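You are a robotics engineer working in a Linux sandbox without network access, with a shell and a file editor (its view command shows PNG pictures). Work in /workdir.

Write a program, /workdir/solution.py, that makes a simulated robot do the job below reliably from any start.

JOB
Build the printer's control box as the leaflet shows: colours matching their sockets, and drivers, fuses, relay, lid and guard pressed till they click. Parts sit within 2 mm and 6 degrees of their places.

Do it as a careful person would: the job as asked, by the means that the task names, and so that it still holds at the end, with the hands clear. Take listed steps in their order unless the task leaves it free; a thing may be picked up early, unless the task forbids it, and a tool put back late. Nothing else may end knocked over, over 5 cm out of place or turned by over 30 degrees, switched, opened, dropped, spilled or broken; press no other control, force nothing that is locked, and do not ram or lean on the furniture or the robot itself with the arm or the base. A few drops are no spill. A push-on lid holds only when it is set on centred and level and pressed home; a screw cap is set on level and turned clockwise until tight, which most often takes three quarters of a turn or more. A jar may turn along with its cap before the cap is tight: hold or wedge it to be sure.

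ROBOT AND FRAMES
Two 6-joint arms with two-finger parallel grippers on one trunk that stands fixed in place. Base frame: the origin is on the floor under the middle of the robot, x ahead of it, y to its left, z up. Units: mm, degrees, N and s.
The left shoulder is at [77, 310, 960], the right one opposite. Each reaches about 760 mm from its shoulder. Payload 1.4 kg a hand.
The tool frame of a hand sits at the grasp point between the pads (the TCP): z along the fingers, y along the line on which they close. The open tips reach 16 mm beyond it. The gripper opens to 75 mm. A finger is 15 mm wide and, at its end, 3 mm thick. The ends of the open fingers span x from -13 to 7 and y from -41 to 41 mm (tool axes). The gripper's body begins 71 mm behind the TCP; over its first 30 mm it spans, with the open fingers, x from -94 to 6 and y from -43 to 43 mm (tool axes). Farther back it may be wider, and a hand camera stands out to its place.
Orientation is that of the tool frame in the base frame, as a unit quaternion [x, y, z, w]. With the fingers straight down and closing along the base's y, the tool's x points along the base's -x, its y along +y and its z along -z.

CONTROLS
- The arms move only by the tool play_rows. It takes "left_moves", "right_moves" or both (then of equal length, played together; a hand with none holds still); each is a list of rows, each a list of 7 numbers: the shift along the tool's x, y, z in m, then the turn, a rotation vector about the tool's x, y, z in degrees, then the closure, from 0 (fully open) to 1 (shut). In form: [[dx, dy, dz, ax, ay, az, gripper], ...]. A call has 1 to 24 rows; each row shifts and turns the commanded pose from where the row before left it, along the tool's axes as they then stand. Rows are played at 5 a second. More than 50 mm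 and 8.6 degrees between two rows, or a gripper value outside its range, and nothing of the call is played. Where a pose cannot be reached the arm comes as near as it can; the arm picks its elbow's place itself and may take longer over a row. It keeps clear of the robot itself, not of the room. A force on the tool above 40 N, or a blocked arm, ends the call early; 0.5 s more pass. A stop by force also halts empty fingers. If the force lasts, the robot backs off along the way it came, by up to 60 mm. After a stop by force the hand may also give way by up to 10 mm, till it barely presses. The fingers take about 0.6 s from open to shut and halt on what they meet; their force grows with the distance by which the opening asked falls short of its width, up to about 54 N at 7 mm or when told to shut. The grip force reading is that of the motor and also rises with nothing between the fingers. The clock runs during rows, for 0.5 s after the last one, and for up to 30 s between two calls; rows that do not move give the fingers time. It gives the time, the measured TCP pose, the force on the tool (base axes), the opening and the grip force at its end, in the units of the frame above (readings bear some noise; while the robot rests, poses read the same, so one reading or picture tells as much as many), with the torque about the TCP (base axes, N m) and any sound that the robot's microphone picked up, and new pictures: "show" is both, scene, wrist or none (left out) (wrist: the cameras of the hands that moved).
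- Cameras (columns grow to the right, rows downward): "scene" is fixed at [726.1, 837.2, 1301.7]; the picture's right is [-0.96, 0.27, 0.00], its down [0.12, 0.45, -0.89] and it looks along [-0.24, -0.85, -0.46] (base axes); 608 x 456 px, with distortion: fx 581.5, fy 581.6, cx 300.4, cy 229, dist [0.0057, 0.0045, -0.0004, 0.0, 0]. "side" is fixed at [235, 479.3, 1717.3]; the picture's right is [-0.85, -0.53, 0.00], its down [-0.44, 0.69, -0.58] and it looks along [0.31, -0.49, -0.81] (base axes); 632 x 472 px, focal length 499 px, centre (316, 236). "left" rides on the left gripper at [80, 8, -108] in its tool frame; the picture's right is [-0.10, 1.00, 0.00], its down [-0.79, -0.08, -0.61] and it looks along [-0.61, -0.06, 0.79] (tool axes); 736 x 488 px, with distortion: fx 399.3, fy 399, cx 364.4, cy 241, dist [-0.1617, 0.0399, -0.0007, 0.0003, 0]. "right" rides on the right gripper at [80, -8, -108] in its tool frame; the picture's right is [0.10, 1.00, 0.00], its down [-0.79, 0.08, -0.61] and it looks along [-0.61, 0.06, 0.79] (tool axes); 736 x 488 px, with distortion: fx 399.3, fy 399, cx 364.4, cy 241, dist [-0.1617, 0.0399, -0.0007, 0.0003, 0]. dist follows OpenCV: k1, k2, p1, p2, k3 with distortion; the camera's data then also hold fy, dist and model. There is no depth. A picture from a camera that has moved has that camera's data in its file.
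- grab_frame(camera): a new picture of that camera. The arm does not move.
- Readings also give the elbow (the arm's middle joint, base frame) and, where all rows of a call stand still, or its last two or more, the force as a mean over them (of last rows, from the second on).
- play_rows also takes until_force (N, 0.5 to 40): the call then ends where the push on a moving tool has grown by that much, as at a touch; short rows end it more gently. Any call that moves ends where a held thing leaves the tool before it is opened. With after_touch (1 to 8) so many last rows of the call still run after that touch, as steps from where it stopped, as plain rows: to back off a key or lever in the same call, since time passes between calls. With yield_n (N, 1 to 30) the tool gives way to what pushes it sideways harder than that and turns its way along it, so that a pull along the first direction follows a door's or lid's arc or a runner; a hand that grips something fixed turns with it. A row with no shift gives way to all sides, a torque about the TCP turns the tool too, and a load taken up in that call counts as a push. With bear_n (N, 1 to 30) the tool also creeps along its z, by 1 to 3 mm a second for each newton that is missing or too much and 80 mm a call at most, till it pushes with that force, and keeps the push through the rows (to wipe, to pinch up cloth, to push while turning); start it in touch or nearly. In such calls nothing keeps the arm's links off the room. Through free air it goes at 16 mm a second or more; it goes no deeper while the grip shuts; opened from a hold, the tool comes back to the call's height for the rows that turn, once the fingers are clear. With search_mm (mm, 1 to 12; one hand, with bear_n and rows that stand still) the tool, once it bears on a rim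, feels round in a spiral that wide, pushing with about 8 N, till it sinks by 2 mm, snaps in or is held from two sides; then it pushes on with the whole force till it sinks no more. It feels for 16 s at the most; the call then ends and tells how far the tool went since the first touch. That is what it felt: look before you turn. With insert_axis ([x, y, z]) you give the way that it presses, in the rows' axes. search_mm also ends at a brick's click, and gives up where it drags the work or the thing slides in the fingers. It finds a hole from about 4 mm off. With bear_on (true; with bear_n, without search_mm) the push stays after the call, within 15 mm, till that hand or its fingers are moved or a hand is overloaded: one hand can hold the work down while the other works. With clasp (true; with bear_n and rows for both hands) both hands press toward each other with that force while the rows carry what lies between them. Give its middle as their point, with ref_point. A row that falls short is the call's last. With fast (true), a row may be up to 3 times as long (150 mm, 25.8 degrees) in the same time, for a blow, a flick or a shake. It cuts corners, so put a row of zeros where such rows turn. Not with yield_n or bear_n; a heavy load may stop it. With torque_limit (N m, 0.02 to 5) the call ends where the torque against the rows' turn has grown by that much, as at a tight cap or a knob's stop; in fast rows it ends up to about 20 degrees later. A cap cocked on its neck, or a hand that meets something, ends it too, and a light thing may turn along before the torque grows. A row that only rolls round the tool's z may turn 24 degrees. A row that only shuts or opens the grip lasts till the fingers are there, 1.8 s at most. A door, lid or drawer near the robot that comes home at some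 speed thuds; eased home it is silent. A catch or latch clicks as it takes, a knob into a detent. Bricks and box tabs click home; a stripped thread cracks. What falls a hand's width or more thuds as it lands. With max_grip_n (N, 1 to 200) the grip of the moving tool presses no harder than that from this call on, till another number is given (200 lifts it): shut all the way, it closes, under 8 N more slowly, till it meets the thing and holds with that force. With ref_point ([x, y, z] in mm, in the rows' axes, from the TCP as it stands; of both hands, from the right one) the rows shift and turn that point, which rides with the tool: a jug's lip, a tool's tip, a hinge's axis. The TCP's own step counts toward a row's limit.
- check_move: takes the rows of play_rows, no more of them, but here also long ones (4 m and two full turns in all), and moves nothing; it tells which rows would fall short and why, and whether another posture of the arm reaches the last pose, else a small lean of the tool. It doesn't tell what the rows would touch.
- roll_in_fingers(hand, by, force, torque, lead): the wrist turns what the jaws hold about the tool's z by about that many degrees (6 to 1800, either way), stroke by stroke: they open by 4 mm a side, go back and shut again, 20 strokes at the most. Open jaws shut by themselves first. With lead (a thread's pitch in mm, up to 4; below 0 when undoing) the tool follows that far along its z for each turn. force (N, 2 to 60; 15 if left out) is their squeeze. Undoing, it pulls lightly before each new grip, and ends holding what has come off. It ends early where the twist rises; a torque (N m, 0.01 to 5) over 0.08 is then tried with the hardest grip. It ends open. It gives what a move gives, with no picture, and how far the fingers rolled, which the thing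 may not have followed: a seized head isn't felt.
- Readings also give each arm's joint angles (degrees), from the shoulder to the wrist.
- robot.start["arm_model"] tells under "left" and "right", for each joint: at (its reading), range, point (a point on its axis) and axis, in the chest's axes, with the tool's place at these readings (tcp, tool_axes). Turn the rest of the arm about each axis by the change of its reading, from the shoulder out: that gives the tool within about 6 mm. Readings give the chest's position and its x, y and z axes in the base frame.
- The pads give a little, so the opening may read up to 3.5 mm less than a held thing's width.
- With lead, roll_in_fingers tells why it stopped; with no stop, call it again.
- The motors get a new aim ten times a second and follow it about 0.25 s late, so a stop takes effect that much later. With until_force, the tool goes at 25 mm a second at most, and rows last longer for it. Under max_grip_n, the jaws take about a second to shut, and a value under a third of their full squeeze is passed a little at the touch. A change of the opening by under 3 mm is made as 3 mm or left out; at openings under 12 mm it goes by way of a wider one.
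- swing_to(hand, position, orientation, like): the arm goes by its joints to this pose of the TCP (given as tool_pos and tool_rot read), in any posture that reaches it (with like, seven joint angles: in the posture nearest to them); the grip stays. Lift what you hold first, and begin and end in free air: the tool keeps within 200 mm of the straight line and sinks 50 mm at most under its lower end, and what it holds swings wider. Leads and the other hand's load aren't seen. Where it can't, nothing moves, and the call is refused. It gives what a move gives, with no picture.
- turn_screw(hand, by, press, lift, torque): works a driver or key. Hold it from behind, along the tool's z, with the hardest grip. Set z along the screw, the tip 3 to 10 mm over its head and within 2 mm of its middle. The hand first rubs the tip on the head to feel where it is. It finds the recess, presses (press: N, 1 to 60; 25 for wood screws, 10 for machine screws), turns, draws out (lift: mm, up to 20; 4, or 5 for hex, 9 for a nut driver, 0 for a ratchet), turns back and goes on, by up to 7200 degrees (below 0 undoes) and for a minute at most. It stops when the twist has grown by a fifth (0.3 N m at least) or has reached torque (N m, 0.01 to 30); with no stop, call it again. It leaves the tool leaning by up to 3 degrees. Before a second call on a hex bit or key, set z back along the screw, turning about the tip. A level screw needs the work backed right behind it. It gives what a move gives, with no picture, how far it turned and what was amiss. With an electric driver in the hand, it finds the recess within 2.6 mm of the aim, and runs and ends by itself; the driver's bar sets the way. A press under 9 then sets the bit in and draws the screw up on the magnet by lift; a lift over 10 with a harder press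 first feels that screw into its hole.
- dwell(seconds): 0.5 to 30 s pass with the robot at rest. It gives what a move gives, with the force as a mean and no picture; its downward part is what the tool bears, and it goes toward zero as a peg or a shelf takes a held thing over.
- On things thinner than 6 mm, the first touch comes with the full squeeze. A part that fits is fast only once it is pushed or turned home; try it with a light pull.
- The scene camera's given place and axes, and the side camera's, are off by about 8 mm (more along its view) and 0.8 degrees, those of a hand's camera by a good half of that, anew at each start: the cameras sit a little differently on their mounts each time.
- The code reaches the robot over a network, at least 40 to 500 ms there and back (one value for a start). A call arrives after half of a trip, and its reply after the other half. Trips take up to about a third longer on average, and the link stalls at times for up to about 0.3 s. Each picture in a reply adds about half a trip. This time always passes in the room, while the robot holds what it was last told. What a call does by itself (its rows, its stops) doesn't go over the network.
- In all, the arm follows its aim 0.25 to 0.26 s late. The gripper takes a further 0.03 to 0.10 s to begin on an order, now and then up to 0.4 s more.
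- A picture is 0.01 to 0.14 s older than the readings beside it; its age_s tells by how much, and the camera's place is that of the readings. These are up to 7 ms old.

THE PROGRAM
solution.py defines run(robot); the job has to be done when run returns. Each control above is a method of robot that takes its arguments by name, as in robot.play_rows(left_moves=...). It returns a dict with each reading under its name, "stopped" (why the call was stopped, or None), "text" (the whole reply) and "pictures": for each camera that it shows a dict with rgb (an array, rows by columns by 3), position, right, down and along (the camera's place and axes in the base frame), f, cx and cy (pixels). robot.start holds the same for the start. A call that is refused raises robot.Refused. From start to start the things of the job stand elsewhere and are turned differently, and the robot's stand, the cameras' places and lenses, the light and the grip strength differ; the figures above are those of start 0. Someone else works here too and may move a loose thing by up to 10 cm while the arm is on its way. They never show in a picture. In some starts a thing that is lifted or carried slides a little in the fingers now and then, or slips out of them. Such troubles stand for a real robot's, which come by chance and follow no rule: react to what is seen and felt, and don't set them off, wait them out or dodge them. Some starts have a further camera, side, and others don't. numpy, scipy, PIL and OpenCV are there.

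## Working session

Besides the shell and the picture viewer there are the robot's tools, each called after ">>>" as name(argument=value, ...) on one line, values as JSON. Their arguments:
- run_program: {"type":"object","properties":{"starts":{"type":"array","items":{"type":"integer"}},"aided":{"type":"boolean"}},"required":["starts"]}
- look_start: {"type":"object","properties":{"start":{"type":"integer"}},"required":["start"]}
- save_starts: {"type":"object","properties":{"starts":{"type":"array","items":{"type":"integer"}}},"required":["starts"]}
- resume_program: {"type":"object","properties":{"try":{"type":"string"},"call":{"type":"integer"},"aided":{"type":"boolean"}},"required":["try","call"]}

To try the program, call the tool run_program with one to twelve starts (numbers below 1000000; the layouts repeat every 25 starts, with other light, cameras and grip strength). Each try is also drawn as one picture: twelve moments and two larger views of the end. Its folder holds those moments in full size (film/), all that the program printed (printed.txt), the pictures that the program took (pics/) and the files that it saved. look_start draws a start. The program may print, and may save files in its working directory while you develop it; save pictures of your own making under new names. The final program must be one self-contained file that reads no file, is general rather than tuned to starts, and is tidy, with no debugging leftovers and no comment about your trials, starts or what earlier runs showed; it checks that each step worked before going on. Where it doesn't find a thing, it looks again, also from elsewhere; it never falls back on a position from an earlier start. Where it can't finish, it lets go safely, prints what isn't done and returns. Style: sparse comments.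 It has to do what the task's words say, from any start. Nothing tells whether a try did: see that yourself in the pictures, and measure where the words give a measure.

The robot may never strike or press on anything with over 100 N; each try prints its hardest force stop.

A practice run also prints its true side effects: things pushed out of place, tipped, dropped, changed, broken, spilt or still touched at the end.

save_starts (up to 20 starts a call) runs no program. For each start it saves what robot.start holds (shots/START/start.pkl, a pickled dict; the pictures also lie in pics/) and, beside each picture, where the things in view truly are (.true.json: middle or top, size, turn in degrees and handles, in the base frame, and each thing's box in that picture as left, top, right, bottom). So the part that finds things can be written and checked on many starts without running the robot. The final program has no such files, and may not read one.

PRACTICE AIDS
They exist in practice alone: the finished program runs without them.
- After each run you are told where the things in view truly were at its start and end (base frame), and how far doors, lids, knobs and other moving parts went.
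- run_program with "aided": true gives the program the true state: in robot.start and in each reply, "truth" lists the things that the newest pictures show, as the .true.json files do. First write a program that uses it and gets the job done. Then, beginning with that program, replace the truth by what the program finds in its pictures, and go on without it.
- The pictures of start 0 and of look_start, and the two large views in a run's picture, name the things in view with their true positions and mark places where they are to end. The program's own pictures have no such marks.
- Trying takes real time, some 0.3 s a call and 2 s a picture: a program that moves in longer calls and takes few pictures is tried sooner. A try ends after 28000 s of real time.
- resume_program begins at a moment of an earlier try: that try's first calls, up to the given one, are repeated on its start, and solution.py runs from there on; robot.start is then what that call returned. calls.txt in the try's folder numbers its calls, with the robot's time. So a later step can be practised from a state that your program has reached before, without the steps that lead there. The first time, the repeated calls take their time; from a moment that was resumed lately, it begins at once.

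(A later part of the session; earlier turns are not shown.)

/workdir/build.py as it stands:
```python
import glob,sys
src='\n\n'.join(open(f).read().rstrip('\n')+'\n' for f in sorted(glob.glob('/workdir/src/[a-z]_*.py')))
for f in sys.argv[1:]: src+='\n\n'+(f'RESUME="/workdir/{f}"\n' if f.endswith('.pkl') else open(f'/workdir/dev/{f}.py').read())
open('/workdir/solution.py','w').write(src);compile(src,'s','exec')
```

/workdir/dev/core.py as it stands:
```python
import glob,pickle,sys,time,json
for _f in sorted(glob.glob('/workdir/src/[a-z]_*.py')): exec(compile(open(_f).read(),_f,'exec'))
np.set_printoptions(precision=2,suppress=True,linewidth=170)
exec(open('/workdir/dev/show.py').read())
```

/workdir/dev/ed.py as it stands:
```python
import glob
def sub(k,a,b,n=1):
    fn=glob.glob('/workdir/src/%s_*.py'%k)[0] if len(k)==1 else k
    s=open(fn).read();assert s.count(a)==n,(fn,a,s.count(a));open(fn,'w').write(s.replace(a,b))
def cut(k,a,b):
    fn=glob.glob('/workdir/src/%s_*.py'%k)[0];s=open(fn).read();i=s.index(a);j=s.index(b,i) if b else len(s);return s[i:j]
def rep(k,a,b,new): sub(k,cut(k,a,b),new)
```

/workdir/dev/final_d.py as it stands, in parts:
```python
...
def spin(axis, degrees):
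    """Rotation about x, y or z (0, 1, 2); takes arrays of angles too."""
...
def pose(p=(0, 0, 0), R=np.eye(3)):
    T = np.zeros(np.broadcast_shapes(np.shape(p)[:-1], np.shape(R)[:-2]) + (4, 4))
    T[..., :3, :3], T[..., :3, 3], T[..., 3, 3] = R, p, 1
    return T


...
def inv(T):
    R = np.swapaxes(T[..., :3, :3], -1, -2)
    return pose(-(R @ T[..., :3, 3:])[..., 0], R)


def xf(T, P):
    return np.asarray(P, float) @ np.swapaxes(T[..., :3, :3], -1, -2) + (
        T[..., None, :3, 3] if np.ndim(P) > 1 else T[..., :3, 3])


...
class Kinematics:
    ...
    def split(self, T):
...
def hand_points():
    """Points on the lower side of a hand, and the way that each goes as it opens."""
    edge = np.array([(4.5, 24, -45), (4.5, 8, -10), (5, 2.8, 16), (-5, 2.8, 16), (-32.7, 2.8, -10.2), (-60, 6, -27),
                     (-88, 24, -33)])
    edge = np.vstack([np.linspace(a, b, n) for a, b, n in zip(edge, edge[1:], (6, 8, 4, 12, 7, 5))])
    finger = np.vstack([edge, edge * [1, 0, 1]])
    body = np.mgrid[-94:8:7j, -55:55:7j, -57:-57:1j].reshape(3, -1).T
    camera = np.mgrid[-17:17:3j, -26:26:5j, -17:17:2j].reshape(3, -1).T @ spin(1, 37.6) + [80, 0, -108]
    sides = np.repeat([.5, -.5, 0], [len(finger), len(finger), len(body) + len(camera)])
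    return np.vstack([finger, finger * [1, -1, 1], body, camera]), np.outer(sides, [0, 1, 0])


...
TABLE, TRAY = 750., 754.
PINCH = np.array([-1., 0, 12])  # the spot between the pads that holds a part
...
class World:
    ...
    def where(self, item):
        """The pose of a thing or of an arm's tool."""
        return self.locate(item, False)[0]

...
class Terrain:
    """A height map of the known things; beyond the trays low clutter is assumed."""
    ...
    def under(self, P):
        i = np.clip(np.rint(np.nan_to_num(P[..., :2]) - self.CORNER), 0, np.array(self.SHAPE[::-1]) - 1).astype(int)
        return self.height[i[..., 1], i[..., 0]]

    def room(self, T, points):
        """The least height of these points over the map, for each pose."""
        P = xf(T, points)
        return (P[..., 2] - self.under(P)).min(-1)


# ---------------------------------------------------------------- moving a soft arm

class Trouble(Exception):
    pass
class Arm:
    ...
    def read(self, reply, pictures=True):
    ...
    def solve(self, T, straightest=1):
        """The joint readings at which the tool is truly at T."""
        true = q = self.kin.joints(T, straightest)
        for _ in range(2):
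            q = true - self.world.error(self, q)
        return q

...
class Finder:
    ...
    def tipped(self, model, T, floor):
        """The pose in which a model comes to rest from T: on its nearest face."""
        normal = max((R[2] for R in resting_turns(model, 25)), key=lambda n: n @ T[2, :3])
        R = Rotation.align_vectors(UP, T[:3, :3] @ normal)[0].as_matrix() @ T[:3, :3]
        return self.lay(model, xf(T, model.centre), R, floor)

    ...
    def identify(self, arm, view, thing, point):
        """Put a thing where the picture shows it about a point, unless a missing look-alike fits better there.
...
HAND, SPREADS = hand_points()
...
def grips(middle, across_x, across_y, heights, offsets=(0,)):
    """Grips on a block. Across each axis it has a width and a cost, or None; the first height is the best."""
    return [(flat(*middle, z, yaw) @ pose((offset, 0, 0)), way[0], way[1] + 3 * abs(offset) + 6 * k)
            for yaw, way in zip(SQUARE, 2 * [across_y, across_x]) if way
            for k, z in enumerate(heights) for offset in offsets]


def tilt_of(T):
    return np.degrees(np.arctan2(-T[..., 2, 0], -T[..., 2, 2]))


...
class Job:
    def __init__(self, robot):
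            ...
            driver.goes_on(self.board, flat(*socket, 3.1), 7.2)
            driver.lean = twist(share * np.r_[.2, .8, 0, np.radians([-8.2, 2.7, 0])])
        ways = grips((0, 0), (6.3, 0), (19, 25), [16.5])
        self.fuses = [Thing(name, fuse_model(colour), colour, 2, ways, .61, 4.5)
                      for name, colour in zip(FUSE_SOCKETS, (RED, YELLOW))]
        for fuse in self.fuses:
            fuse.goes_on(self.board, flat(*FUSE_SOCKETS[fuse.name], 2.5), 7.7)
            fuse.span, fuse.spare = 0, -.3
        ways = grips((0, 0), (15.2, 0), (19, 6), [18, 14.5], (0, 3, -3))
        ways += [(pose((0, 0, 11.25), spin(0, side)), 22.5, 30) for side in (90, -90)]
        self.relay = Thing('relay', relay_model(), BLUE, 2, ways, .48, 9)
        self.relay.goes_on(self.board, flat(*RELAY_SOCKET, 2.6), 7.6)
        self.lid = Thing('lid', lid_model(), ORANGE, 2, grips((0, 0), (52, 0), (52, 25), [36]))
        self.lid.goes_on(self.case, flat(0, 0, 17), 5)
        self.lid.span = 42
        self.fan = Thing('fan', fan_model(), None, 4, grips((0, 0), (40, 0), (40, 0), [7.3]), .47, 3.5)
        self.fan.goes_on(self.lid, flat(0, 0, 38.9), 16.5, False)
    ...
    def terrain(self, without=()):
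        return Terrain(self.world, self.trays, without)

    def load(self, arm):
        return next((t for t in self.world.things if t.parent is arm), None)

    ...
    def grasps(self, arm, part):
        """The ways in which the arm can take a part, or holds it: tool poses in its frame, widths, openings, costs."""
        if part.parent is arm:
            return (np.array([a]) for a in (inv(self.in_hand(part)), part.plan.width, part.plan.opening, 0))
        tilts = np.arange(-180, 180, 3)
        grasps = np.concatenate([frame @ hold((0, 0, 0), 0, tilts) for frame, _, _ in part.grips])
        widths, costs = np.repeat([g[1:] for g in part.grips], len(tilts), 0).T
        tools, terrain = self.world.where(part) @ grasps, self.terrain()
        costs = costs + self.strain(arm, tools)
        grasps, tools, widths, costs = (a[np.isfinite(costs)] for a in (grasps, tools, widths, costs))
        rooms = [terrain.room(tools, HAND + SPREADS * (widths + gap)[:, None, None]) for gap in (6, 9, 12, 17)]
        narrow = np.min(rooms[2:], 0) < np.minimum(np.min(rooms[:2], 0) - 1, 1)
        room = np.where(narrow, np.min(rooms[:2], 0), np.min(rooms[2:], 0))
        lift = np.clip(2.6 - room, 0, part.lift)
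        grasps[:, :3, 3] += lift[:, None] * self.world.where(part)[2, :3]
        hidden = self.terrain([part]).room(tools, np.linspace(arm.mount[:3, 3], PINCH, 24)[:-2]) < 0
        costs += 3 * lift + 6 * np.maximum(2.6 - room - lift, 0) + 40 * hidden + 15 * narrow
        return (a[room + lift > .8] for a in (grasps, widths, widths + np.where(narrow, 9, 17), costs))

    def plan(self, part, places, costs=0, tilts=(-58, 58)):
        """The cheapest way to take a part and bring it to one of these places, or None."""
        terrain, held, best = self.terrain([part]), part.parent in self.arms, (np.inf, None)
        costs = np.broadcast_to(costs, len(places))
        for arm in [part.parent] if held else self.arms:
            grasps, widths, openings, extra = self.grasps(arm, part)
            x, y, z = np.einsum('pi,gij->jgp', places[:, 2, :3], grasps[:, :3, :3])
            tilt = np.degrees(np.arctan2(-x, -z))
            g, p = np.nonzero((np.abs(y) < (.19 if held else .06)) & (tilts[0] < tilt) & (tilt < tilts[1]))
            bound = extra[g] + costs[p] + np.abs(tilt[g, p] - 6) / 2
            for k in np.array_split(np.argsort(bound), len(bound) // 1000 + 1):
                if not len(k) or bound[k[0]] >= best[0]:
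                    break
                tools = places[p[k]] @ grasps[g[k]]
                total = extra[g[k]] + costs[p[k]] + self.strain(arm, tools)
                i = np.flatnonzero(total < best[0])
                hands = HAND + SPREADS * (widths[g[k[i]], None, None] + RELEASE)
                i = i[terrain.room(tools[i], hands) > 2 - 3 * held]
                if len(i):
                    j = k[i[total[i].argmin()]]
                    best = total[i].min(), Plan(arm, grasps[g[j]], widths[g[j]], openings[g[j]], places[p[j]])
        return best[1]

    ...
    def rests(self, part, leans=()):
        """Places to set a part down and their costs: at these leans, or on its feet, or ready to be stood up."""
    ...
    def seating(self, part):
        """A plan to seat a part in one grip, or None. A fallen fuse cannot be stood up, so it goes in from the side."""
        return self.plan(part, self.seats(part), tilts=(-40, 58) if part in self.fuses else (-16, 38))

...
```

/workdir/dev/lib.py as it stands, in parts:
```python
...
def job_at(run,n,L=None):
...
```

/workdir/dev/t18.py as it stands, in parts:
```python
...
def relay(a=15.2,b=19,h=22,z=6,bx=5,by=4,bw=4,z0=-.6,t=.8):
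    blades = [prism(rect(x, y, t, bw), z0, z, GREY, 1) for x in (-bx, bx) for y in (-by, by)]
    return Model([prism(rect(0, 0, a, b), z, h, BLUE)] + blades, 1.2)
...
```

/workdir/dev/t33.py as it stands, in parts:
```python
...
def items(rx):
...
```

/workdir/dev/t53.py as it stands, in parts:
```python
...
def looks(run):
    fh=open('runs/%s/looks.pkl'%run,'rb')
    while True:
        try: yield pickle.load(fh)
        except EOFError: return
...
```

```bash
cd /workdir && cat > dev/st.py <<'E'
exec(open('/workdir/dev/lib.py').read())
import types
def load_state(fn):
    class U(pickle.Unpickler):
        def persistent_load(s,p): return None
        def find_class(s,m,n): return globals()[n] if m.startswith('<') else super().find_class(m,n)
    job=U(open(fn,'rb')).load()
    new=Job(types.SimpleNamespace(start=START))
    for a,b in zip(job.world.things,new.world.things):
        for k,v in vars(b).items():
            if k not in('T','parent','slot','base','plan'): setattr(a,k,v)
    for k,v in vars(new).items():
        if k not in vars(job): setattr(job,k,v)
    for a in job.arms: a.shapes={}
    return job
START=pickle.load(open('/workdir/shots/0/start.pkl','rb'))
def states(tag,lo=40):
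    by={}
    for f in sorted(glob.glob('/workdir/runs/*/state_*_%s.pkl'%tag)):
        run=f.split('/')[3]
        if int(run[:3])>=lo and int(run[:3]) not in (57,58,59,60,61,62,63,65): by.setdefault(int(run.split('start')[1])%25,[]).append(f)
    return by
def rooms(j,part,pl,T):
    ter=j.terrain([part]);P=xf(T,HAND+SPREADS*(pl.width+6));room=P[:,2]-ter.under(P)
    return 'body %.0f sight %.0f'%(room[HAND[:,2]<=-57].min(),ter.room(T[None],np.linspace(pl.arm.mount[:3,3],PINCH,24)[:-2])[0])
E
cat > dev/t80.py <<'E'
exec(open('/workdir/dev/st.py').read())
from multiprocessing import Pool
def one(a):
    k,f=a;j=load_state(f);r=j.relay;w=j.world;out='%2d %s'%(k,f.split('/')[3])
    if r.T is None: return out+' unknown'
    for n in range(5):
        pl=j.seating(r);last=pl is not None
        pl=pl or j.plan(r,*j.rests(r))
        if pl is None: return out+' NONE'
        A,B=w.where(r)@pl.grasp,pl.place@pl.grasp
        out+='\n      %s w%.0f tilt %.0f (%s) -> %.0f (%s) q %s up %.2f'%(pl.arm.name[0],pl.width,tilt_of(A),rooms(j,r,pl,A),tilt_of(B),rooms(j,r,pl,B),pl.arm.solve(B).round(),pl.place[2,2])
        if last: break
        r.T=j.finder.tipped(r.model,pl.place,TRAY)
    return out
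by=states('relay')
with Pool(4) as p:
    for o in p.map(one,[(k,by[k][-1]) for k in sorted(by)]): print(o)
E
nproc; time python dev/t80.py
```

```text
2
 0 067_start250
      r w19 tilt 48 (body 7 sight 8) -> -36 (body 15 sight 31) q [-21.  61.  72.  60.  54.  63.] up 0.99
      r w15 tilt 6 (body 59 sight 28) -> 6 (body 68 sight 28) q [30. 52. 70. 52. 92. 28.] up 1.00
 1 046_start51
      r w19 tilt -27 (body 5 sight 24) -> 57 (body 2 sight 13) q [ 21.  24. 146. -26. 138.  49.] up 0.99
      r w15 tilt 6 (body 81 sight 28) -> 5 (body 68 sight 29) q [42. 59. 58. 55. 89. 10.] up 1.00
 2 046_start52
      r w22 tilt 7 (body 60 sight 22) -> 6 (body 55 sight 26) q [ 20.  42.  92.  43.  82. -87.] up 0.00
      r w19 tilt 51 (body 9 sight 8) -> -39 (body 17 sight 30) q [ 38.  50.  95.  37. 127. -82.] up 1.00
      r w15 tilt 6 (body 54 sight 28) -> 6 (body 68 sight 29) q [37. 58. 59. 55. 91. 35.] up 1.00
 3 046_start53
      r w22 tilt 6 (body 50 sight 17) -> 6 (body 49 sight 17) q [-10.  43.  93.  44.  98.  94.] up 0.00
      r w19 tilt 51 (body 5 sight 11) -> -36 (body 14 sight 31) q [-19.  61.  74.  69.  63.  49.] up 1.00
      r w15 tilt 6 (body 64 sight 28) -> 5 (body 68 sight 28) q [44. 45. 85. 48. 96. 50.] up 1.00
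 4 067_start254
      r w19 tilt 39 (body 3 sight 18) -> -36 (body 17 sight 33) q [  19.   36.  122.   11.  127. -101.] up 0.97
      r w15 tilt 6 (body 56 sight 28) -> 6 (body 68 sight 29) q [37. 57. 61. 55. 95. 38.] up 1.00
 5 046_start55
      r w22 tilt 7 (body 49 sight 17) -> 6 (body 53 sight 17) q [ 35.  45.  90.  45.  84. -83.] up 0.00
      r w19 tilt 39 (body 3 sight 14) -> -36 (body 15 sight 32) q [ 37.  63.  68.  65. 123. -62.] up 0.97
      r w15 tilt 6 (body 66 sight 28) -> 6 (body 68 sight 28) q [46. 44. 86. 47. 95. 54.] up 1.00
 6 046_start56
      r w22 tilt 7 (body 45 sight 17) -> 6 (body 60 sight 17) q [-22.  36. 106.  35.  94.  84.] up 0.00
      r w19 tilt 48 (body 9 sight 11) -> -36 (body 10 sight 31) q [-26.  41. 111.  33.  53.  78.] up 0.99
      r w15 tilt 6 (body 56 sight 27) -> 6 (body 68 sight 29) q [ 42.  27. 115.  31.  92.  42.] up 1.00
 7 047_start57
      r w22 tilt 5 (body 70 sight 17) -> 6 (body 40 sight 17) q [-9. 56. 69. 54. 96. 82.] up 0.00
      r w19 tilt 51 (body 9 sight 11) -> -36 (body 19 sight 31) q [-24.  63.  67.  55.  55.  81.] up 1.00
      r w15 tilt 6 (body 57 sight 28) -> 6 (body 68 sight 29) q [32. 54. 68. 53. 94. 41.] up 1.00
 8 047_start58
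      r w22 tilt 33 (body 18 sight 14) -> 33 (body 16 sight -16) q [  4.  56.  69.  55. 122.  96.] up 0.00
      r w19 tilt 48 (body 17 sight 5) -> -30 (body 4 sight 32) q [  3.  63.  62.  54. 120. -86.] up 0.98
      r w15 tilt 9 (body 80 sight 27) -> 9 (body 68 sight 28) q [36. 53. 68. 49. 94. 35.] up 1.00
 9 047_start59
      r w19 tilt 42 (body 3 sight 11) -> -36 (body 16 sight 33) q [-23.  33. 130.  11.  55.  97.] up 0.98
      r w15 tilt 6 (body 83 sight 28) -> 6 (body 68 sight 28) q [40. 49. 76. 49. 95. 38.] up 1.00
10 047_start60
      r w22 tilt -3 (body 40 sight 18) -> -3 (body 43 sight 18) q [ -6.  46.  89.  43.  93. -83.] up 0.00
      r w19 tilt 48 (body 7 sight 5) -> -39 (body 17 sight 31) q [ 30.  61.  73.  55. 128. -73.] up 1.00
      r w15 tilt 6 (body 50 sight 27) -> 5 (body 68 sight 28) q [37. 38. 96. 39. 94. 35.] up 1.00
11 040_start36
      r w22 tilt 6 (body 54 sight 22) -> 6 (body 65 sight 22) q [-9. 45. 87. 42. 97. 82.] up 0.00
      r w19 tilt 51 (body 9 sight 11) -> -36 (body 15 sight 31) q [-12.  59.  77.  65.  65.  42.] up 1.00
      r w15 tilt 6 (body 64 sight 28) -> 6 (body 68 sight 29) q [42. 49. 77. 45. 95. 42.] up 1.00
12 043_start37
      r w19 tilt 49 (body 8 sight 12) -> -36 (body 20 sight 31) q [-16.  60.  76.  73.  74.  25.] up 0.99
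      r w15 tilt 6 (body 58 sight 28) -> 5 (body 68 sight 29) q [47. 42. 88. 43. 95. 55.] up 1.00
13 043_start38
      r w19 tilt -18 (body 23 sight 26) -> 57 (body 3 sight 14) q [ 26.  28. 137. -13. 143.  61.] up 0.97
      r w15 tilt 6 (body 56 sight 28) -> 6 (body 68 sight 29) q [38. 43. 87. 44. 94. 41.] up 1.00
14 043_start39
      r w15 tilt 35 (body 10 sight 2) -> -24 (body 12 sight 25) q [-23.  67.  55.  78.  79.  22.] up -0.50
      r w15 tilt 48 (body 7 sight 7) -> -36 (body 20 sight 31) q [-28.  58.  78.  60.  57.  58.] up 0.99
      r w15 tilt 6 (body 66 sight 28) -> 6 (body 68 sight 29) q [ 40.  34. 103.  36.  92.  41.] up 1.00
15 043_start40
      r w19 tilt -24 (body 4 sight 23) -> 54 (body 4 sight 16) q [  8.  28. 144. -43.  61. -24.] up 0.98
      r w15 tilt 6 (body 57 sight 28) -> 6 (body 68 sight 29) q [48. 59. 58. 55. 95. 48.] up 1.00
16 067_start241
      r w22 tilt 18 (body 47 sight 16) -> 18 (body 35 sight 16) q [-13.  58.  63.  59. 109.  89.] up 0.00
      r w19 tilt 51 (body 9 sight 3) -> -36 (body 19 sight 31) q [  -7.   70.   52.   53.  127. -100.] up 1.00
      r w15 tilt 21 (body 69 sight 25) -> 21 (body 72 sight 26) q [ 32.  36. 101.  24. 102.  27.] up 1.00
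17 043_start42
      r w19 tilt -19 (body 13 sight 31) -> 57 (body 5 sight 15) q [ 27.  27. 143. -28. 134.  40.] up 0.97
      r w15 tilt 6 (body 39 sight 28) -> 5 (body 68 sight 29) q [44. 44. 87. 47. 93. 51.] up 1.00
18 045_start43
      r w22 tilt 28 (body 25 sight 12) -> 27 (body 17 sight 15) q [  7.  47.  87.  49. 116.  93.] up 0.00
      r w19 tilt 51 (body 9 sight 9) -> -36 (body 19 sight 31) q [-13.  54.  86.  49.  54.  70.] up 1.00
      r w15 tilt 9 (body 58 sight 27) -> 9 (body 68 sight 28) q [38. 58. 59. 55. 94. 33.] up 1.00
19 044_start44
      r w19 tilt -25 (body 31 sight 21) -> 57 (body 2 sight 12) q [ 51.  36. 131. -43.  94.   5.] up 0.99
      r w15 tilt 6 (body 64 sight 27) -> 6 (body 68 sight 29) q [ 32.  31. 108.  37.  92.  34.] up 1.00
20 067_start245
      r w22 tilt 6 (body 72 sight 17) -> 6 (body 66 sight 18) q [  2.  44.  91.  45.  84. -87.] up 0.00
      r w19 tilt 51 (body 5 sight 4) -> -36 (body 14 sight 31) q [-13.  32. 133.  15.  54.  93.] up 1.00
      r w15 tilt 6 (body 58 sight 28) -> 6 (body 68 sight 29) q [46. 46. 82. 48. 94. 47.] up 1.00
21 067_start246
      r w19 tilt -18 (body 26 sight 31) -> 57 (body 3 sight -19) q [ 18.  31. 146. -50.  94.   6.] up 0.97
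      r w15 tilt 6 (body 47 sight 28) -> 6 (body 68 sight 21) q [42. 45. 85. 52. 95. 69.] up 1.00
22 046_start47
      r w22 tilt 5 (body 49 sight 13) -> 6 (body 56 sight 17) q [ 26.  50.  80.  51.  85. -93.] up 0.00
      r w19 tilt 51 (body 10 sight 10) -> -36 (body 3 sight 31) q [ 42.  51.  93.  35. 127. -93.] up 1.00
      r w15 tilt 6 (body 56 sight 28) -> 6 (body 68 sight 28) q [37. 58. 60. 58. 95. 35.] up 1.00
23 046_start48
      r w22 tilt 25 (body 38 sight 15) -> 24 (body 50 sight 16) q [-18.  48.  82.  49. 116.  98.] up 0.00
      r w19 tilt 51 (body 9 sight 4) -> -36 (body 19 sight 31) q [-30.  63.  67.  67.  62.  49.] up 1.00
      r w15 tilt 6 (body 57 sight 28) -> 5 (body 68 sight 21) q [ 34.  36. 100.  36.  95.  28.] up 1.00
24 046_start49
      r w19 tilt -18 (body 23 sight 28) -> 57 (body 3 sight 15) q [  9.  28. 137. -14. 142.  53.] up 0.97
      r w15 tilt 6 (body 81 sight 28) -> 6 (body 68 sight 28) q [40. 52. 70. 54. 94. 38.] up 1.00
real	0m21.288s
user	0m39.474s
sys	0m2.266s
```

```bash
cd /workdir && cp -r src dev/src_066 && python dev/t80.py > v/before.txt && python - <<'E'
exec(open('dev/ed.py').read())
sub('g','''        hidden = self.terrain([part]).room(tools, np.linspace(arm.mount[:3, 3], PINCH, 24)[:-2]) < 0
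        costs += 3 * lift + 6 * np.maximum(2.6 - room - lift, 0) + 40 * hidden + 15 * narrow
''','''        costs += 3 * lift + 6 * np.maximum(2.6 - room - lift, 0) + 15 * narrow
        costs += 40 * self.terrain([part]).hides(tools, arm)
''')
sub('g','''                i = i[terrain.room(tools[i], hands) > 2 - 3 * held]
                if len(i):
''','''                i = i[terrain.room(tools[i], hands) > 2 - 3 * held]
                total[i] += 40 * terrain.hides(tools[i], arm)
                if len(i) and total[i].min() < best[0]:
''')
sub('d','''        return (P[..., 2] - self.under(P)).min(-1)
''','''        return (P[..., 2] - self.under(P)).min(-1)

    def hides(self, T, arm):
        """Whether a thing stands between the arm's camera and its fingertips, for each pose."""
        return self.room(T, np.linspace(arm.mount[:3, 3], PINCH, 24)[:-2]) < 0
''')
E
cat >> dev/st.py <<'E'
def rooms(j,part,pl,T):
    ter=j.terrain([part]);P=xf(T,HAND+SPREADS*(pl.width+6));room=P[:,2]-ter.under(P)
    real=Terrain(j.world,j.trays,[part],0);cam=np.mgrid[-17:17:12j,-26:26:18j,-17:17:12j].reshape(3,-1).T@spin(1,37.6)+[80,0,-108]
    wide=np.mgrid[-23:23:16j,-32:32:22j,-23:23:16j].reshape(3,-1).T@spin(1,37.6)+[80,0,-108]
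    return 'body %.0f sight %.0f cam %.0f/%.0f'%(room[HAND[:,2]<=-57].min(),ter.room(T[None],np.linspace(pl.arm.mount[:3,3],PINCH,24)[:-2])[0],real.room(T[None],cam)[0],real.room(T[None],wide)[0])
E
python dev/t80.py | grep -v -E "tilt -?[0-9] .*-> -?[0-9] " | cut -c1-170
```

```text
 0 067_start250
      r w19 tilt 48 (body 7 sight 8 cam 7/-4) -> -36 (body 15 sight 31 cam 146/140) q [-21.  61.  72.  60.  54.  63.] up 0.99
 1 046_start51
      r w19 tilt -27 (body 5 sight 24 cam 135/128) -> 57 (body 2 sight 13 cam 2/-4) q [ 21.  24. 146. -26. 138.  49.] up 0.99
 2 046_start52
      r w19 tilt 51 (body 9 sight 8 cam 9/3) -> -39 (body 17 sight 30 cam 145/134) q [ 38.  50.  95.  37. 127. -82.] up 1.00
 3 046_start53
      r w19 tilt 51 (body 5 sight 11 cam 0/-6) -> -36 (body 14 sight 31 cam 146/130) q [-19.  61.  74.  69.  63.  49.] up 1.00
 4 067_start254
      r w19 tilt 39 (body 3 sight 18 cam 3/-8) -> -36 (body 17 sight 33 cam 148/114) q [  19.   36.  122.   11.  127. -101.] up 0.97
 5 046_start55
      r w19 tilt 39 (body 3 sight 14 cam 3/-5) -> -36 (body 15 sight 32 cam 147/111) q [ 37.  63.  68.  65. 123. -62.] up 0.97
 6 046_start56
      r w19 tilt 48 (body 9 sight 11 cam 8/1) -> -36 (body 10 sight 31 cam 146/139) q [-26.  41. 111.  33.  53.  78.] up 0.99
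 7 047_start57
      r w19 tilt 51 (body 9 sight 11 cam 9/3) -> -36 (body 19 sight 31 cam 146/131) q [-24.  63.  67.  55.  55.  81.] up 1.00
 8 047_start58
      r w22 tilt 33 (body 18 sight 14 cam 48/41) -> 33 (body 6 sight 13 cam -6/-12) q [ -1.  55.  71.  51. 123.  90.] up 0.00
      r w19 tilt 51 (body 9 sight 11 cam 9/3) -> -30 (body 3 sight 31 cam 144/137) q [   2.   53.   83.   34.  119. -103.] up 0.99
 9 047_start59
      r w19 tilt 42 (body 3 sight 11 cam 33/26) -> -36 (body 16 sight 33 cam 147/137) q [-23.  33. 130.  11.  55.  97.] up 0.98
10 047_start60
      r w19 tilt 48 (body 7 sight 5 cam 7/0) -> -39 (body 17 sight 31 cam 145/110) q [ 30.  61.  73.  55. 128. -73.] up 1.00
11 040_start36
      r w19 tilt 51 (body 9 sight 11 cam 9/3) -> -36 (body 15 sight 31 cam 146/131) q [-12.  59.  77.  65.  65.  42.] up 1.00
12 043_start37
      r w19 tilt 49 (body 8 sight 12 cam 7/0) -> -36 (body 20 sight 31 cam 146/131) q [-16.  60.  76.  73.  74.  25.] up 0.99
13 043_start38
      r w19 tilt -18 (body 23 sight 26 cam 126/119) -> 57 (body 3 sight 14 cam 3/-3) q [ 26.  28. 137. -13. 143.  61.] up 0.97
14 043_start39
      r w15 tilt 35 (body 10 sight 2 cam 31/24) -> -24 (body 12 sight 25 cam 126/119) q [-23.  67.  55.  78.  79.  22.] up -0.50
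      r w15 tilt 48 (body 7 sight 7 cam 7/0) -> -36 (body 20 sight 31 cam 146/131) q [-28.  58.  78.  60.  57.  58.] up 0.99
15 043_start40
      r w19 tilt -24 (body 4 sight 23 cam 126/120) -> 54 (body 4 sight 16 cam -1/-7) q [  8.  28. 144. -43.  61. -24.] up 0.98
16 067_start241
      r w22 tilt 18 (body 47 sight 16 cam 68/60) -> 18 (body 35 sight 16 cam 26/17) q [-13.  58.  63.  59. 109.  89.] up 0.00
      r w19 tilt 51 (body 9 sight 3 cam 9/-6) -> -36 (body 19 sight 31 cam 145/139) q [  -7.   70.   52.   53.  127. -100.] up 1.00
      r w15 tilt 21 (body 69 sight 25 cam 69/61) -> 21 (body 72 sight 26 cam 91/83) q [ 32.  36. 101.  24. 102.  27.] up 1.00
17 043_start42
      r w19 tilt -19 (body 13 sight 31 cam 132/124) -> 57 (body 5 sight 15 cam 5/-7) q [ 27.  27. 143. -28. 134.  40.] up 0.97
18 045_start43
      r w22 tilt 28 (body 25 sight 12 cam 55/47) -> 27 (body 17 sight 15 cam 17/3) q [  7.  47.  87.  49. 116.  93.] up 0.00
      r w19 tilt 51 (body 9 sight 9 cam 9/3) -> -36 (body 19 sight 31 cam 146/139) q [-13.  54.  86.  49.  54.  70.] up 1.00
19 044_start44
      r w19 tilt -25 (body 31 sight 21 cam 129/122) -> 57 (body 2 sight 12 cam 2/-4) q [ 51.  36. 131. -43.  94.   5.] up 0.99
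20 067_start245
      r w19 tilt 51 (body 5 sight 4 cam 0/-6) -> -36 (body 14 sight 31 cam 146/139) q [-13.  32. 133.  15.  54.  93.] up 1.00
21 067_start246
      r w19 tilt -18 (body 26 sight 31 cam 136/122) -> 57 (body 3 sight 15 cam -16/-23) q [ 40.  69.  56.  12.  51. -28.] up 0.97
22 046_start47
      r w19 tilt 51 (body 10 sight 10 cam 10/4) -> -36 (body 3 sight 31 cam 146/136) q [ 42.  51.  93.  35. 127. -93.] up 1.00
23 046_start48
      r w22 tilt 25 (body 38 sight 15 cam 57/49) -> 24 (body 50 sight 16 cam 41/33) q [-18.  48.  82.  49. 116.  98.] up 0.00
      r w19 tilt 51 (body 9 sight 4 cam 9/-6) -> -36 (body 19 sight 31 cam 146/131) q [-30.  63.  67.  67.  62.  49.] up 1.00
24 046_start49
      r w19 tilt -18 (body 23 sight 28 cam 133/126) -> 57 (body 3 sight 15 cam -3/-10) q [  9.  28. 137. -14. 142.  53.] up 0.97
```

```bash
cd /workdir && python - <<'E'
exec(open('dev/ed.py').read())
sub('c','''    camera = np.mgrid[-17:17:3j, -26:26:5j, -17:17:2j].reshape(3, -1).T @ spin(1, 37.6) + [80, 0, -108]
''','''    faces = np.mgrid[-17:0:2j, -26:26:5j, -17:17:2j], np.mgrid[19:19:1j, -29:29:13j, -19:19:9j]
    camera = np.vstack([face.reshape(3, -1).T for face in faces]) @ spin(1, 37.6) + [80, 0, -108]
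''')
E
time python dev/t80.py | cut -c1-170 > v/after.txt; grep -v -E "tilt -?[0-9] .*-> -?[0-9] " v/after.txt; wc -l v/before.txt v/after.txt
```

```text
 0 067_start250
      r w19 tilt 48 (body 5 sight 8 cam 7/-4) -> -36 (body 20 sight 31 cam 146/140) q [  6.  52.  91.  42. 125. -84.] up 0.99
 1 046_start51
      r w19 tilt -27 (body 5 sight 24 cam 135/128) -> 54 (body 9 sight 11 cam 11/-3) q [ 12.  29. 142. -48.  98.   5.] up 0.99
 2 046_start52
      r w19 tilt 51 (body 7 sight 8 cam 9/3) -> -39 (body 17 sight 30 cam 145/134) q [  39.   46.  105.   20.  127. -100.] up 1.00
 3 046_start53
      r w19 tilt 48 (body 6 sight 12 cam 7/1) -> -36 (body 15 sight 31 cam 146/130) q [-19.  61.  74.  69.  63.  49.] up 0.99
 4 067_start254
      r w19 tilt 39 (body 3 sight 22 cam 7/-4) -> -36 (body 18 sight 34 cam 149/115) q [  20.   36.  122.   12.  127. -101.] up 0.97
 5 046_start55
      r w19 tilt 39 (body 3 sight 16 cam 5/-2) -> -36 (body 16 sight 33 cam 147/141) q [ 37.  63.  67.  66. 123. -61.] up 0.97
 6 046_start56
      r w19 tilt 48 (body 6 sight 11 cam 8/1) -> -36 (body 20 sight 31 cam 146/139) q [  4.  41. 112.  26. 124. -84.] up 0.99
 7 047_start57
      r w19 tilt 51 (body 7 sight 11 cam 9/3) -> -36 (body 19 sight 31 cam 146/131) q [-24.  63.  67.  55.  55.  81.] up 1.00
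 8 047_start58
      r w22 tilt 27 (body 28 sight 16 cam 61/53) -> 27 (body 9 sight 16 cam 5/-6) q [ -3.  55.  71.  51. 117.  88.] up 0.00
      r w19 tilt 51 (body 7 sight 11 cam 9/3) -> -30 (body 24 sight 31 cam 118/109) q [-19.  56.  76.  46.  59.  86.] up 0.99
 9 047_start59
      r w19 tilt 39 (body 7 sight 13 cam 39/32) -> -36 (body 16 sight 33 cam 148/142) q [-22.  54.  87.  53.  58.  61.] up 0.97
10 047_start60
      r w19 tilt 48 (body 4 sight 5 cam 7/0) -> -39 (body 17 sight 31 cam 145/110) q [ 30.  61.  73.  55. 128. -73.] up 1.00
11 040_start36
      r w19 tilt 51 (body 7 sight 11 cam 9/3) -> -36 (body 15 sight 31 cam 146/131) q [-12.  59.  77.  65.  65.  42.] up 1.00
12 043_start37
      r w19 tilt 49 (body 5 sight 12 cam 7/0) -> -36 (body 20 sight 31 cam 146/131) q [-16.  60.  76.  73.  74.  25.] up 0.99
13 043_start38
      r w19 tilt -21 (body 23 sight 31 cam 134/126) -> 57 (body 2 sight 15 cam 4/-2) q [ 28.  26. 140. -11. 144.  64.] up 0.98
14 043_start39
      r w15 tilt 35 (body 8 sight 2 cam 31/24) -> -24 (body 12 sight 25 cam 126/119) q [-23.  67.  55.  78.  79.  22.] up -0.50
      r w15 tilt 48 (body 4 sight 7 cam 7/0) -> -36 (body 20 sight 31 cam 146/140) q [  2.  48.  98.  34. 123. -85.] up 0.99
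15 043_start40
      r w19 tilt -24 (body 4 sight 23 cam 126/120) -> 54 (body 5 sight 14 cam 7/1) q [ 29.  27. 141. -28. 134.  44.] up 0.98
16 067_start241
      r w22 tilt 18 (body 47 sight 16 cam 68/60) -> 18 (body 24 sight 16 cam 26/17) q [-13.  58.  63.  59. 109.  89.] up 0.00
      r w19 tilt 51 (body 7 sight 3 cam 9/-6) -> -36 (body 19 sight 31 cam 145/139) q [  -7.   70.   52.   53.  127. -100.] up 1.00
      r w15 tilt 21 (body 66 sight 25 cam 69/61) -> 21 (body 72 sight 26 cam 91/83) q [ 32.  36. 101.  24. 102.  27.] up 1.00
17 043_start42
      r w19 tilt -19 (body 13 sight 31 cam 132/124) -> 57 (body 3 sight 16 cam 5/-2) q [ 36.  26. 138.   5. 145.  73.] up 0.97
18 045_start43
      r w22 tilt 28 (body 22 sight 12 cam 55/47) -> 27 (body 8 sight 15 cam 17/3) q [  7.  47.  87.  49. 116.  93.] up 0.00
      r w19 tilt 51 (body 7 sight 9 cam 9/3) -> -36 (body 19 sight 31 cam 146/139) q [-13.  54.  86.  49.  54.  70.] up 1.00
19 044_start44
      r w19 tilt -25 (body 31 sight 21 cam 129/122) -> 54 (body 3 sight 18 cam 6/-6) q [ 44.  59.  78.  -5.  65. -17.] up 0.98
20 067_start245
      r w19 tilt 48 (body 6 sight 6 cam 8/2) -> -36 (body 20 sight 31 cam 146/140) q [ 18.  50.  96.  38. 126. -85.] up 0.99
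21 067_start246
      r w19 tilt -18 (body 26 sight 31 cam 136/122) -> 57 (body 3 sight 16 cam 5/-1) q [ 55.  51.  99. -23.  87.   1.] up 0.97
22 046_start47
      r w19 tilt 51 (body 8 sight 10 cam 10/4) -> -36 (body 3 sight 31 cam 146/136) q [ 42.  51.  93.  35. 127. -93.] up 1.00
23 046_start48
      r w22 tilt 25 (body 38 sight 15 cam 57/49) -> 24 (body 38 sight 16 cam 41/33) q [-18.  48.  82.  49. 116.  98.] up 0.00
      r w19 tilt 51 (body 7 sight 4 cam 9/-6) -> -36 (body 19 sight 31 cam 146/131) q [-31.  61.  72.  65.  63.  48.] up 1.00
24 046_start49
      r w19 tilt -18 (body 23 sight 28 cam 133/126) -> 57 (body 2 sight 15 cam 4/-8) q [ 13.  27. 137.  -8. 144.  59.] up 0.97
   89 v/before.txt
   89 v/after.txt
  178 total
real	0m17.401s
user	0m32.408s
sys	0m1.593s
```

```bash
cd /workdir && cat > dev/t81.py <<'E'
exec(open('/workdir/dev/st.py').read())
L=looks('067_start246');j=load_state(glob.glob('/workdir/runs/067_start246/state_*_relay.pkl')[0]);r=j.relay;w=j.world
l=L[107];print(l['things'].keys())
for n in (104,105,106,107): print(n,{k:v[0][:3,3].round() for k,v in L[n]['things'].items() if k in('lid','relay')})
j.lid.T=l['things']['lid'][0];w.x=l['x'].copy()
jj,a,v=job_at('067_start246',107,L);jj.relay.T=None;jj.relay.plan=1;jj.trays[0].T,jj.trays[1].T=[t.T for t in j.trays]
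print(jj.finder.identify(a,v,jj.relay,np.array([443,-169,765.])),jj.relay.T);r.T=jj.relay.T
print('in lid frame',xf(inv(j.lid.T)@r.T,r.model.corners).round(1))
for hs in ([18,14.5],[18,14.5,11],[18,14.5,9.5]):
    r.grips=grips((0, 0), (15.2, 0), (19, 6), hs, (0, 3, -3))+[(pose((0, 0, 11.25), spin(0, side)), 22.5, 30) for side in (90, -90)]
    pl=j.plan(r,*j.rests(r));print(hs,pl and (pl.arm.name,pl.width,pl.opening,tilt_of(r.T@pl.grasp),tilt_of(pl.place@pl.grasp),pl.place[2,2],rooms(j,r,pl,r.T@pl.grasp)))
E
python dev/t81.py
```

```text
dict_keys(['case', 'board', 'driver 1', 'driver 2', 'driver 3', 'driver 4', 'red fuse', 'yellow fuse', 'lid', 'fan', 'guard', 'tray'])
104 {'lid': array([ 390., -223.,  754.])}
105 {'lid': array([ 391., -223.,  754.])}
106 {'lid': array([ 391., -223.,  754.])}
107 {'lid': array([ 391., -223.,  754.])}
17.02955344524247 [[   0.03   -0.2    -0.98  449.25]
 [  -0.02    0.98   -0.2  -168.84]
 [   1.      0.03    0.03  767.31]
 [   0.      0.      0.      1.  ]]
in lid frame [[ 49.2 -62.3  21.7]
 [ 49.7 -61.9   6.6]
 [ 30.7 -61.6   6. ]
 [ 30.2 -62.   21.1]
 [ 49.5 -46.3  22.1]
 [ 49.9 -45.9   7. ]
 [ 30.9 -45.6   6.4]
 [ 30.5 -46.   21.6]
 [ 33.9 -68.2   8. ]
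 [ 46.1 -68.4   8.4]
 [ 33.6 -68.5  19. ]
 [ 45.8 -68.7  19.4]]
[18, 14.5] None
[18, 14.5, 11] ('right', np.float64(19.0), np.float64(36.0), np.float64(-1.629567238616228), np.float64(-0.0), np.float64(6.123233995736766e-17), 'body 52 sight 1 cam 62/53')
[18, 14.5, 9.5] ('right', np.float64(19.0), np.float64(36.0), np.float64(-1.629567238616228), np.float64(-0.0), np.float64(6.123233995736766e-17), 'body 52 sight 0 cam 60/53')
```

```bash
cd /workdir && python - <<'E'
exec(open('dev/ed.py').read())
sub('g','[18, 14.5], (0, 3, -3))','[18, 14.5, 11], (0, 3, -3))')
E
python dev/t80.py | cut -c1-170 > v/after2.txt; diff v/after.txt v/after2.txt; python build.py && awk 'length>120' solution.py; cp solution.py dev/final_e.py; md5sum solution.py; diff dev/final_d.py solution.py
```

```text
5,6c5,6
<       r w19 tilt -27 (body 5 sight 24 cam 135/128) -> 54 (body 9 sight 11 cam 11/-3) q [ 12.  29. 142. -48.  98.   5.] up 0.99
<       r w15 tilt 6 (body 66 sight 28 cam 70/57) -> 5 (body 68 sight 29 cam 120/110) q [42. 59. 58. 55. 89. 10.] up 1.00
---
>       r w19 tilt -27 (body 5 sight 24 cam 135/128) -> 54 (body 9 sight 18 cam 11/5) q [ 16.  28. 143. -49. 101.   8.] up 0.99
>       r w15 tilt 6 (body 57 sight 28 cam 105/96) -> 5 (body 68 sight 29 cam 120/110) q [42. 59. 58. 55. 89. 10.] up 1.00
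9,10c9,10
<       r w19 tilt 51 (body 7 sight 8 cam 9/3) -> -39 (body 17 sight 30 cam 145/134) q [  39.   46.  105.   20.  127. -100.] up 1.00
<       r w15 tilt 6 (body 51 sight 28 cam 100/91) -> 6 (body 68 sight 29 cam 120/111) q [37. 58. 59. 55. 91. 35.] up 1.00
---
>       r w19 tilt 51 (body 7 sight 8 cam 9/3) -> -39 (body 17 sight 30 cam 145/134) q [ 36.  60.  76.  57. 124. -66.] up 1.00
>       r w15 tilt 6 (body 54 sight 28 cam 109/100) -> 6 (body 68 sight 29 cam 120/111) q [37. 58. 59. 55. 91. 35.] up 1.00
12,14c12,14
<       r w22 tilt 6 (body 50 sight 17 cam 86/78) -> 6 (body 53 sight 17 cam 98/89) q [ -4.  44.  92.  44.  86. -79.] up 0.00
<       r w19 tilt 48 (body 6 sight 12 cam 7/1) -> -36 (body 15 sight 31 cam 146/130) q [-19.  61.  74.  69.  63.  49.] up 0.99
<       r w15 tilt 6 (body 64 sight 28 cam 105/96) -> 5 (body 68 sight 28 cam 120/112) q [44. 45. 85. 48. 96. 50.] up 1.00
---
>       r w22 tilt 6 (body 50 sight 17 cam 98/89) -> 6 (body 49 sight 17 cam 74/63) q [-10.  43.  93.  44.  98.  94.] up 0.00
>       r w19 tilt 48 (body 6 sight 12 cam 7/1) -> -36 (body 15 sight 31 cam 137/131) q [-24.  38. 121.  19.  55.  97.] up 0.99
>       r w15 tilt 6 (body 81 sight 28 cam 105/96) -> 5 (body 68 sight 28 cam 120/112) q [44. 45. 85. 48. 96. 50.] up 1.00
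20,21c20,21
<       r w19 tilt 39 (body 3 sight 16 cam 5/-2) -> -36 (body 16 sight 33 cam 147/141) q [ 37.  63.  67.  66. 123. -61.] up 0.97
<       r w15 tilt 6 (body 57 sight 28 cam 58/41) -> 6 (body 68 sight 28 cam 119/111) q [46. 44. 86. 47. 95. 54.] up 1.00
---
>       r w19 tilt 39 (body 3 sight 16 cam 5/-2) -> -36 (body 16 sight 33 cam 147/141) q [ 39.  54.  87.  47. 125. -77.] up 0.97
>       r w15 tilt 6 (body 53 sight 28 cam 54/45) -> 6 (body 68 sight 28 cam 119/111) q [46. 44. 86. 47. 95. 54.] up 1.00
24,25c24,25
<       r w19 tilt 48 (body 6 sight 11 cam 8/1) -> -36 (body 20 sight 31 cam 146/139) q [  4.  41. 112.  26. 124. -84.] up 0.99
<       r w15 tilt 6 (body 69 sight 27 cam 95/87) -> 6 (body 68 sight 29 cam 119/111) q [ 42.  27. 115.  31.  92.  42.] up 1.00
---
>       r w19 tilt 48 (body 6 sight 11 cam 8/1) -> -36 (body 10 sight 31 cam 138/132) q [-25.  47. 100.  47.  56.  61.] up 0.99
>       r w15 tilt 6 (body 56 sight 27 cam 105/96) -> 6 (body 68 sight 29 cam 119/111) q [ 42.  27. 115.  31.  92.  42.] up 1.00
27,29c27,29
<       r w22 tilt 7 (body 57 sight 17 cam 85/77) -> 6 (body 48 sight 17 cam 94/86) q [ -4.  55.  70.  54.  84. -92.] up 0.00
<       r w19 tilt 51 (body 7 sight 11 cam 9/3) -> -36 (body 19 sight 31 cam 146/131) q [-24.  63.  67.  55.  55.  81.] up 1.00
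<       r w15 tilt 6 (body 57 sight 28 cam 105/96) -> 6 (body 68 sight 29 cam 119/110) q [32. 54. 68. 53. 94. 41.] up 1.00
---
>       r w22 tilt 5 (body 67 sight 17 cam 100/91) -> 6 (body 37 sight 17 cam 39/31) q [-9. 56. 69. 54. 96. 82.] up 0.00
>       r w19 tilt 51 (body 7 sight 11 cam 9/3) -> -36 (body 14 sight 31 cam 146/132) q [-24.  53.  89.  33.  55.  99.] up 1.00
>       r w15 tilt 6 (body 57 sight 28 cam 91/80) -> 6 (body 68 sight 29 cam 119/110) q [32. 54. 68. 53. 94. 41.] up 1.00
35,36c35,36
<       r w19 tilt 39 (body 7 sight 13 cam 39/32) -> -36 (body 16 sight 33 cam 148/142) q [-22.  54.  87.  53.  58.  61.] up 0.97
<       r w15 tilt 6 (body 77 sight 28 cam 104/96) -> 6 (body 68 sight 28 cam 120/112) q [40. 49. 76. 49. 95. 38.] up 1.00
---
>       r w19 tilt 39 (body 7 sight 13 cam 39/32) -> -36 (body 17 sight 33 cam 148/138) q [-23.  33. 130.  11.  55.  97.] up 0.97
>       r w15 tilt 6 (body 83 sight 28 cam 109/100) -> 6 (body 68 sight 28 cam 120/112) q [40. 49. 76. 49. 95. 38.] up 1.00
43,44c43,44
<       r w19 tilt 51 (body 7 sight 11 cam 9/3) -> -36 (body 15 sight 31 cam 146/131) q [-12.  59.  77.  65.  65.  42.] up 1.00
<       r w15 tilt 6 (body 64 sight 28 cam 109/100) -> 6 (body 68 sight 29 cam 119/111) q [42. 49. 77. 45. 95. 42.] up 1.00
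---
>       r w19 tilt 51 (body 7 sight 11 cam 9/3) -> -36 (body 19 sight 31 cam 137/131) q [-18.  45. 105.  38.  57.  69.] up 1.00
>       r w15 tilt 6 (body 62 sight 28 cam 109/100) -> 6 (body 68 sight 29 cam 119/111) q [42. 49. 77. 45. 95. 42.] up 1.00
49c49
<       r w19 tilt -21 (body 23 sight 31 cam 134/126) -> 57 (body 2 sight 15 cam 4/-2) q [ 28.  26. 140. -11. 144.  64.] up 0.98
---
>       r w19 tilt -21 (body 23 sight 31 cam 134/126) -> 54 (body 4 sight 12 cam 6/0) q [ 27.  26. 139.  -9. 141.  64.] up 0.97
52,54c52,54
<       r w15 tilt 35 (body 8 sight 2 cam 31/24) -> -24 (body 12 sight 25 cam 126/119) q [-23.  67.  55.  78.  79.  22.] up -0.50
<       r w15 tilt 48 (body 4 sight 7 cam 7/0) -> -36 (body 20 sight 31 cam 146/140) q [  2.  48.  98.  34. 123. -85.] up 0.99
<       r w15 tilt 6 (body 76 sight 28 cam 109/100) -> 6 (body 68 sight 29 cam 119/110) q [ 40.  34. 103.  36.  92.  41.] up 1.00
---
>       r w15 tilt 38 (body 3 sight 1 cam 27/20) -> -21 (body 19 sight 26 cam 124/117) q [-13.  66.  55.  77.  92. -11.] up -0.50
>       r w15 tilt 48 (body 14 sight 12 cam 16/9) -> -36 (body 20 sight 31 cam 146/140) q [-24.  40. 114.  18.  53. 100.] up 0.99
>       r w15 tilt 6 (body 52 sight 28 cam 105/96) -> 6 (body 68 sight 29 cam 119/110) q [ 40.  34. 103.  36.  92.  41.] up 1.00
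56,57c56,57
<       r w19 tilt -24 (body 4 sight 23 cam 126/120) -> 54 (body 5 sight 14 cam 7/1) q [ 29.  27. 141. -28. 134.  44.] up 0.98
<       r w15 tilt 6 (body 66 sight 28 cam 100/91) -> 6 (body 68 sight 29 cam 119/111) q [48. 59. 58. 55. 95. 48.] up 1.00
---
>       r w19 tilt -24 (body 4 sight 23 cam 126/120) -> 54 (body 5 sight 12 cam 7/1) q [ 37.  24. 144. -22. 139.  53.] up 0.98
>       r w15 tilt 6 (body 67 sight 28 cam 100/91) -> 6 (body 68 sight 29 cam 119/111) q [48. 59. 58. 55. 95. 48.] up 1.00
63,64c63,64
<       r w19 tilt -19 (body 13 sight 31 cam 132/124) -> 57 (body 3 sight 16 cam 5/-2) q [ 36.  26. 138.   5. 145.  73.] up 0.97
<       r w15 tilt 6 (body 57 sight 28 cam 100/91) -> 5 (body 68 sight 29 cam 119/111) q [44. 44. 87. 47. 93. 51.] up 1.00
---
>       r w19 tilt -19 (body 13 sight 31 cam 132/124) -> 57 (body 3 sight 15 cam 5/-7) q [ 27.  27. 143. -28. 134.  40.] up 0.97
>       r w15 tilt 6 (body 39 sight 28 cam 95/87) -> 5 (body 68 sight 29 cam 119/111) q [44. 44. 87. 47. 93. 51.] up 1.00
67,68c67,68
<       r w19 tilt 51 (body 7 sight 9 cam 9/3) -> -36 (body 19 sight 31 cam 146/139) q [-13.  54.  86.  49.  54.  70.] up 1.00
<       r w15 tilt 9 (body 58 sight 27 cam 104/95) -> 9 (body 68 sight 28 cam 114/106) q [38. 58. 59. 55. 94. 33.] up 1.00
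---
>       r w19 tilt 51 (body 7 sight 9 cam 9/3) -> -36 (body 19 sight 31 cam 146/139) q [-12.  54.  86.  38.  53.  89.] up 1.00
>       r w15 tilt 9 (body 46 sight 27 cam 95/84) -> 9 (body 68 sight 28 cam 114/106) q [38. 58. 59. 55. 94. 33.] up 1.00
70,71c70,71
<       r w19 tilt -25 (body 31 sight 21 cam 129/122) -> 54 (body 3 sight 18 cam 6/-6) q [ 44.  59.  78.  -5.  65. -17.] up 0.98
<       l w15 tilt 9 (body 84 sight 27 cam 99/91) -> 9 (body 68 sight 28 cam 114/106) q [53. 60. 54. 61. 99. 57.] up 1.00
---
>       r w19 tilt -25 (body 31 sight 21 cam 129/122) -> 54 (body 3 sight 18 cam 5/-1) q [49. 65. 66. -3. 80. -4.] up 0.98
>       l w15 tilt 9 (body 72 sight 27 cam 99/91) -> 9 (body 68 sight 28 cam 114/106) q [53. 60. 54. 61. 99. 57.] up 1.00
74,75c74,75
<       r w19 tilt 48 (body 6 sight 6 cam 8/2) -> -36 (body 20 sight 31 cam 146/140) q [ 18.  50.  96.  38. 126. -85.] up 0.99
<       r w15 tilt 6 (body 67 sight 28 cam 102/91) -> 6 (body 68 sight 29 cam 120/112) q [46. 46. 82. 48. 94. 47.] up 1.00
---
>       r w19 tilt 48 (body 6 sight 6 cam 8/2) -> -36 (body 15 sight 31 cam 146/140) q [-13.  32. 133.  15.  54.  93.] up 0.99
>       r w15 tilt 6 (body 58 sight 28 cam 109/100) -> 6 (body 68 sight 29 cam 120/112) q [46. 46. 82. 48. 94. 47.] up 1.00
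50bbd95f48cb60c29fe277ab695f1028  solution.py
607c607,608
<     camera = np.mgrid[-17:17:3j, -26:26:5j, -17:17:2j].reshape(3, -1).T @ spin(1, 37.6) + [80, 0, -108]
---
>     faces = np.mgrid[-17:0:2j, -26:26:5j, -17:17:2j], np.mgrid[19:19:1j, -29:29:13j, -19:19:9j]
>     camera = np.vstack([face.reshape(3, -1).T for face in faces]) @ spin(1, 37.6) + [80, 0, -108]
870a872,875
>     def hides(self, T, arm):
>         """Whether a thing stands between the arm's camera and its fingertips, for each pose."""
>         return self.room(T, np.linspace(arm.mount[:3, 3], PINCH, 24)[:-2]) < 0
> 
1368c1373
<         ways = grips((0, 0), (15.2, 0), (19, 6), [18, 14.5], (0, 3, -3))
---
>         ways = grips((0, 0), (15.2, 0), (19, 6), [18, 14.5, 11], (0, 3, -3))
1526,1527c1531,1532
<         hidden = self.terrain([part]).room(tools, np.linspace(arm.mount[:3, 3], PINCH, 24)[:-2]) < 0
<         costs += 3 * lift + 6 * np.maximum(2.6 - room - lift, 0) + 40 * hidden + 15 * narrow
---
>         costs += 3 * lift + 6 * np.maximum(2.6 - room - lift, 0) + 15 * narrow
>         costs += 40 * self.terrain([part]).hides(tools, arm)
1548c1553,1554
<                 if len(i):
---
>                 total[i] += 40 * terrain.hides(tools[i], arm)
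>                 if len(i) and total[i].min() < best[0]:
```

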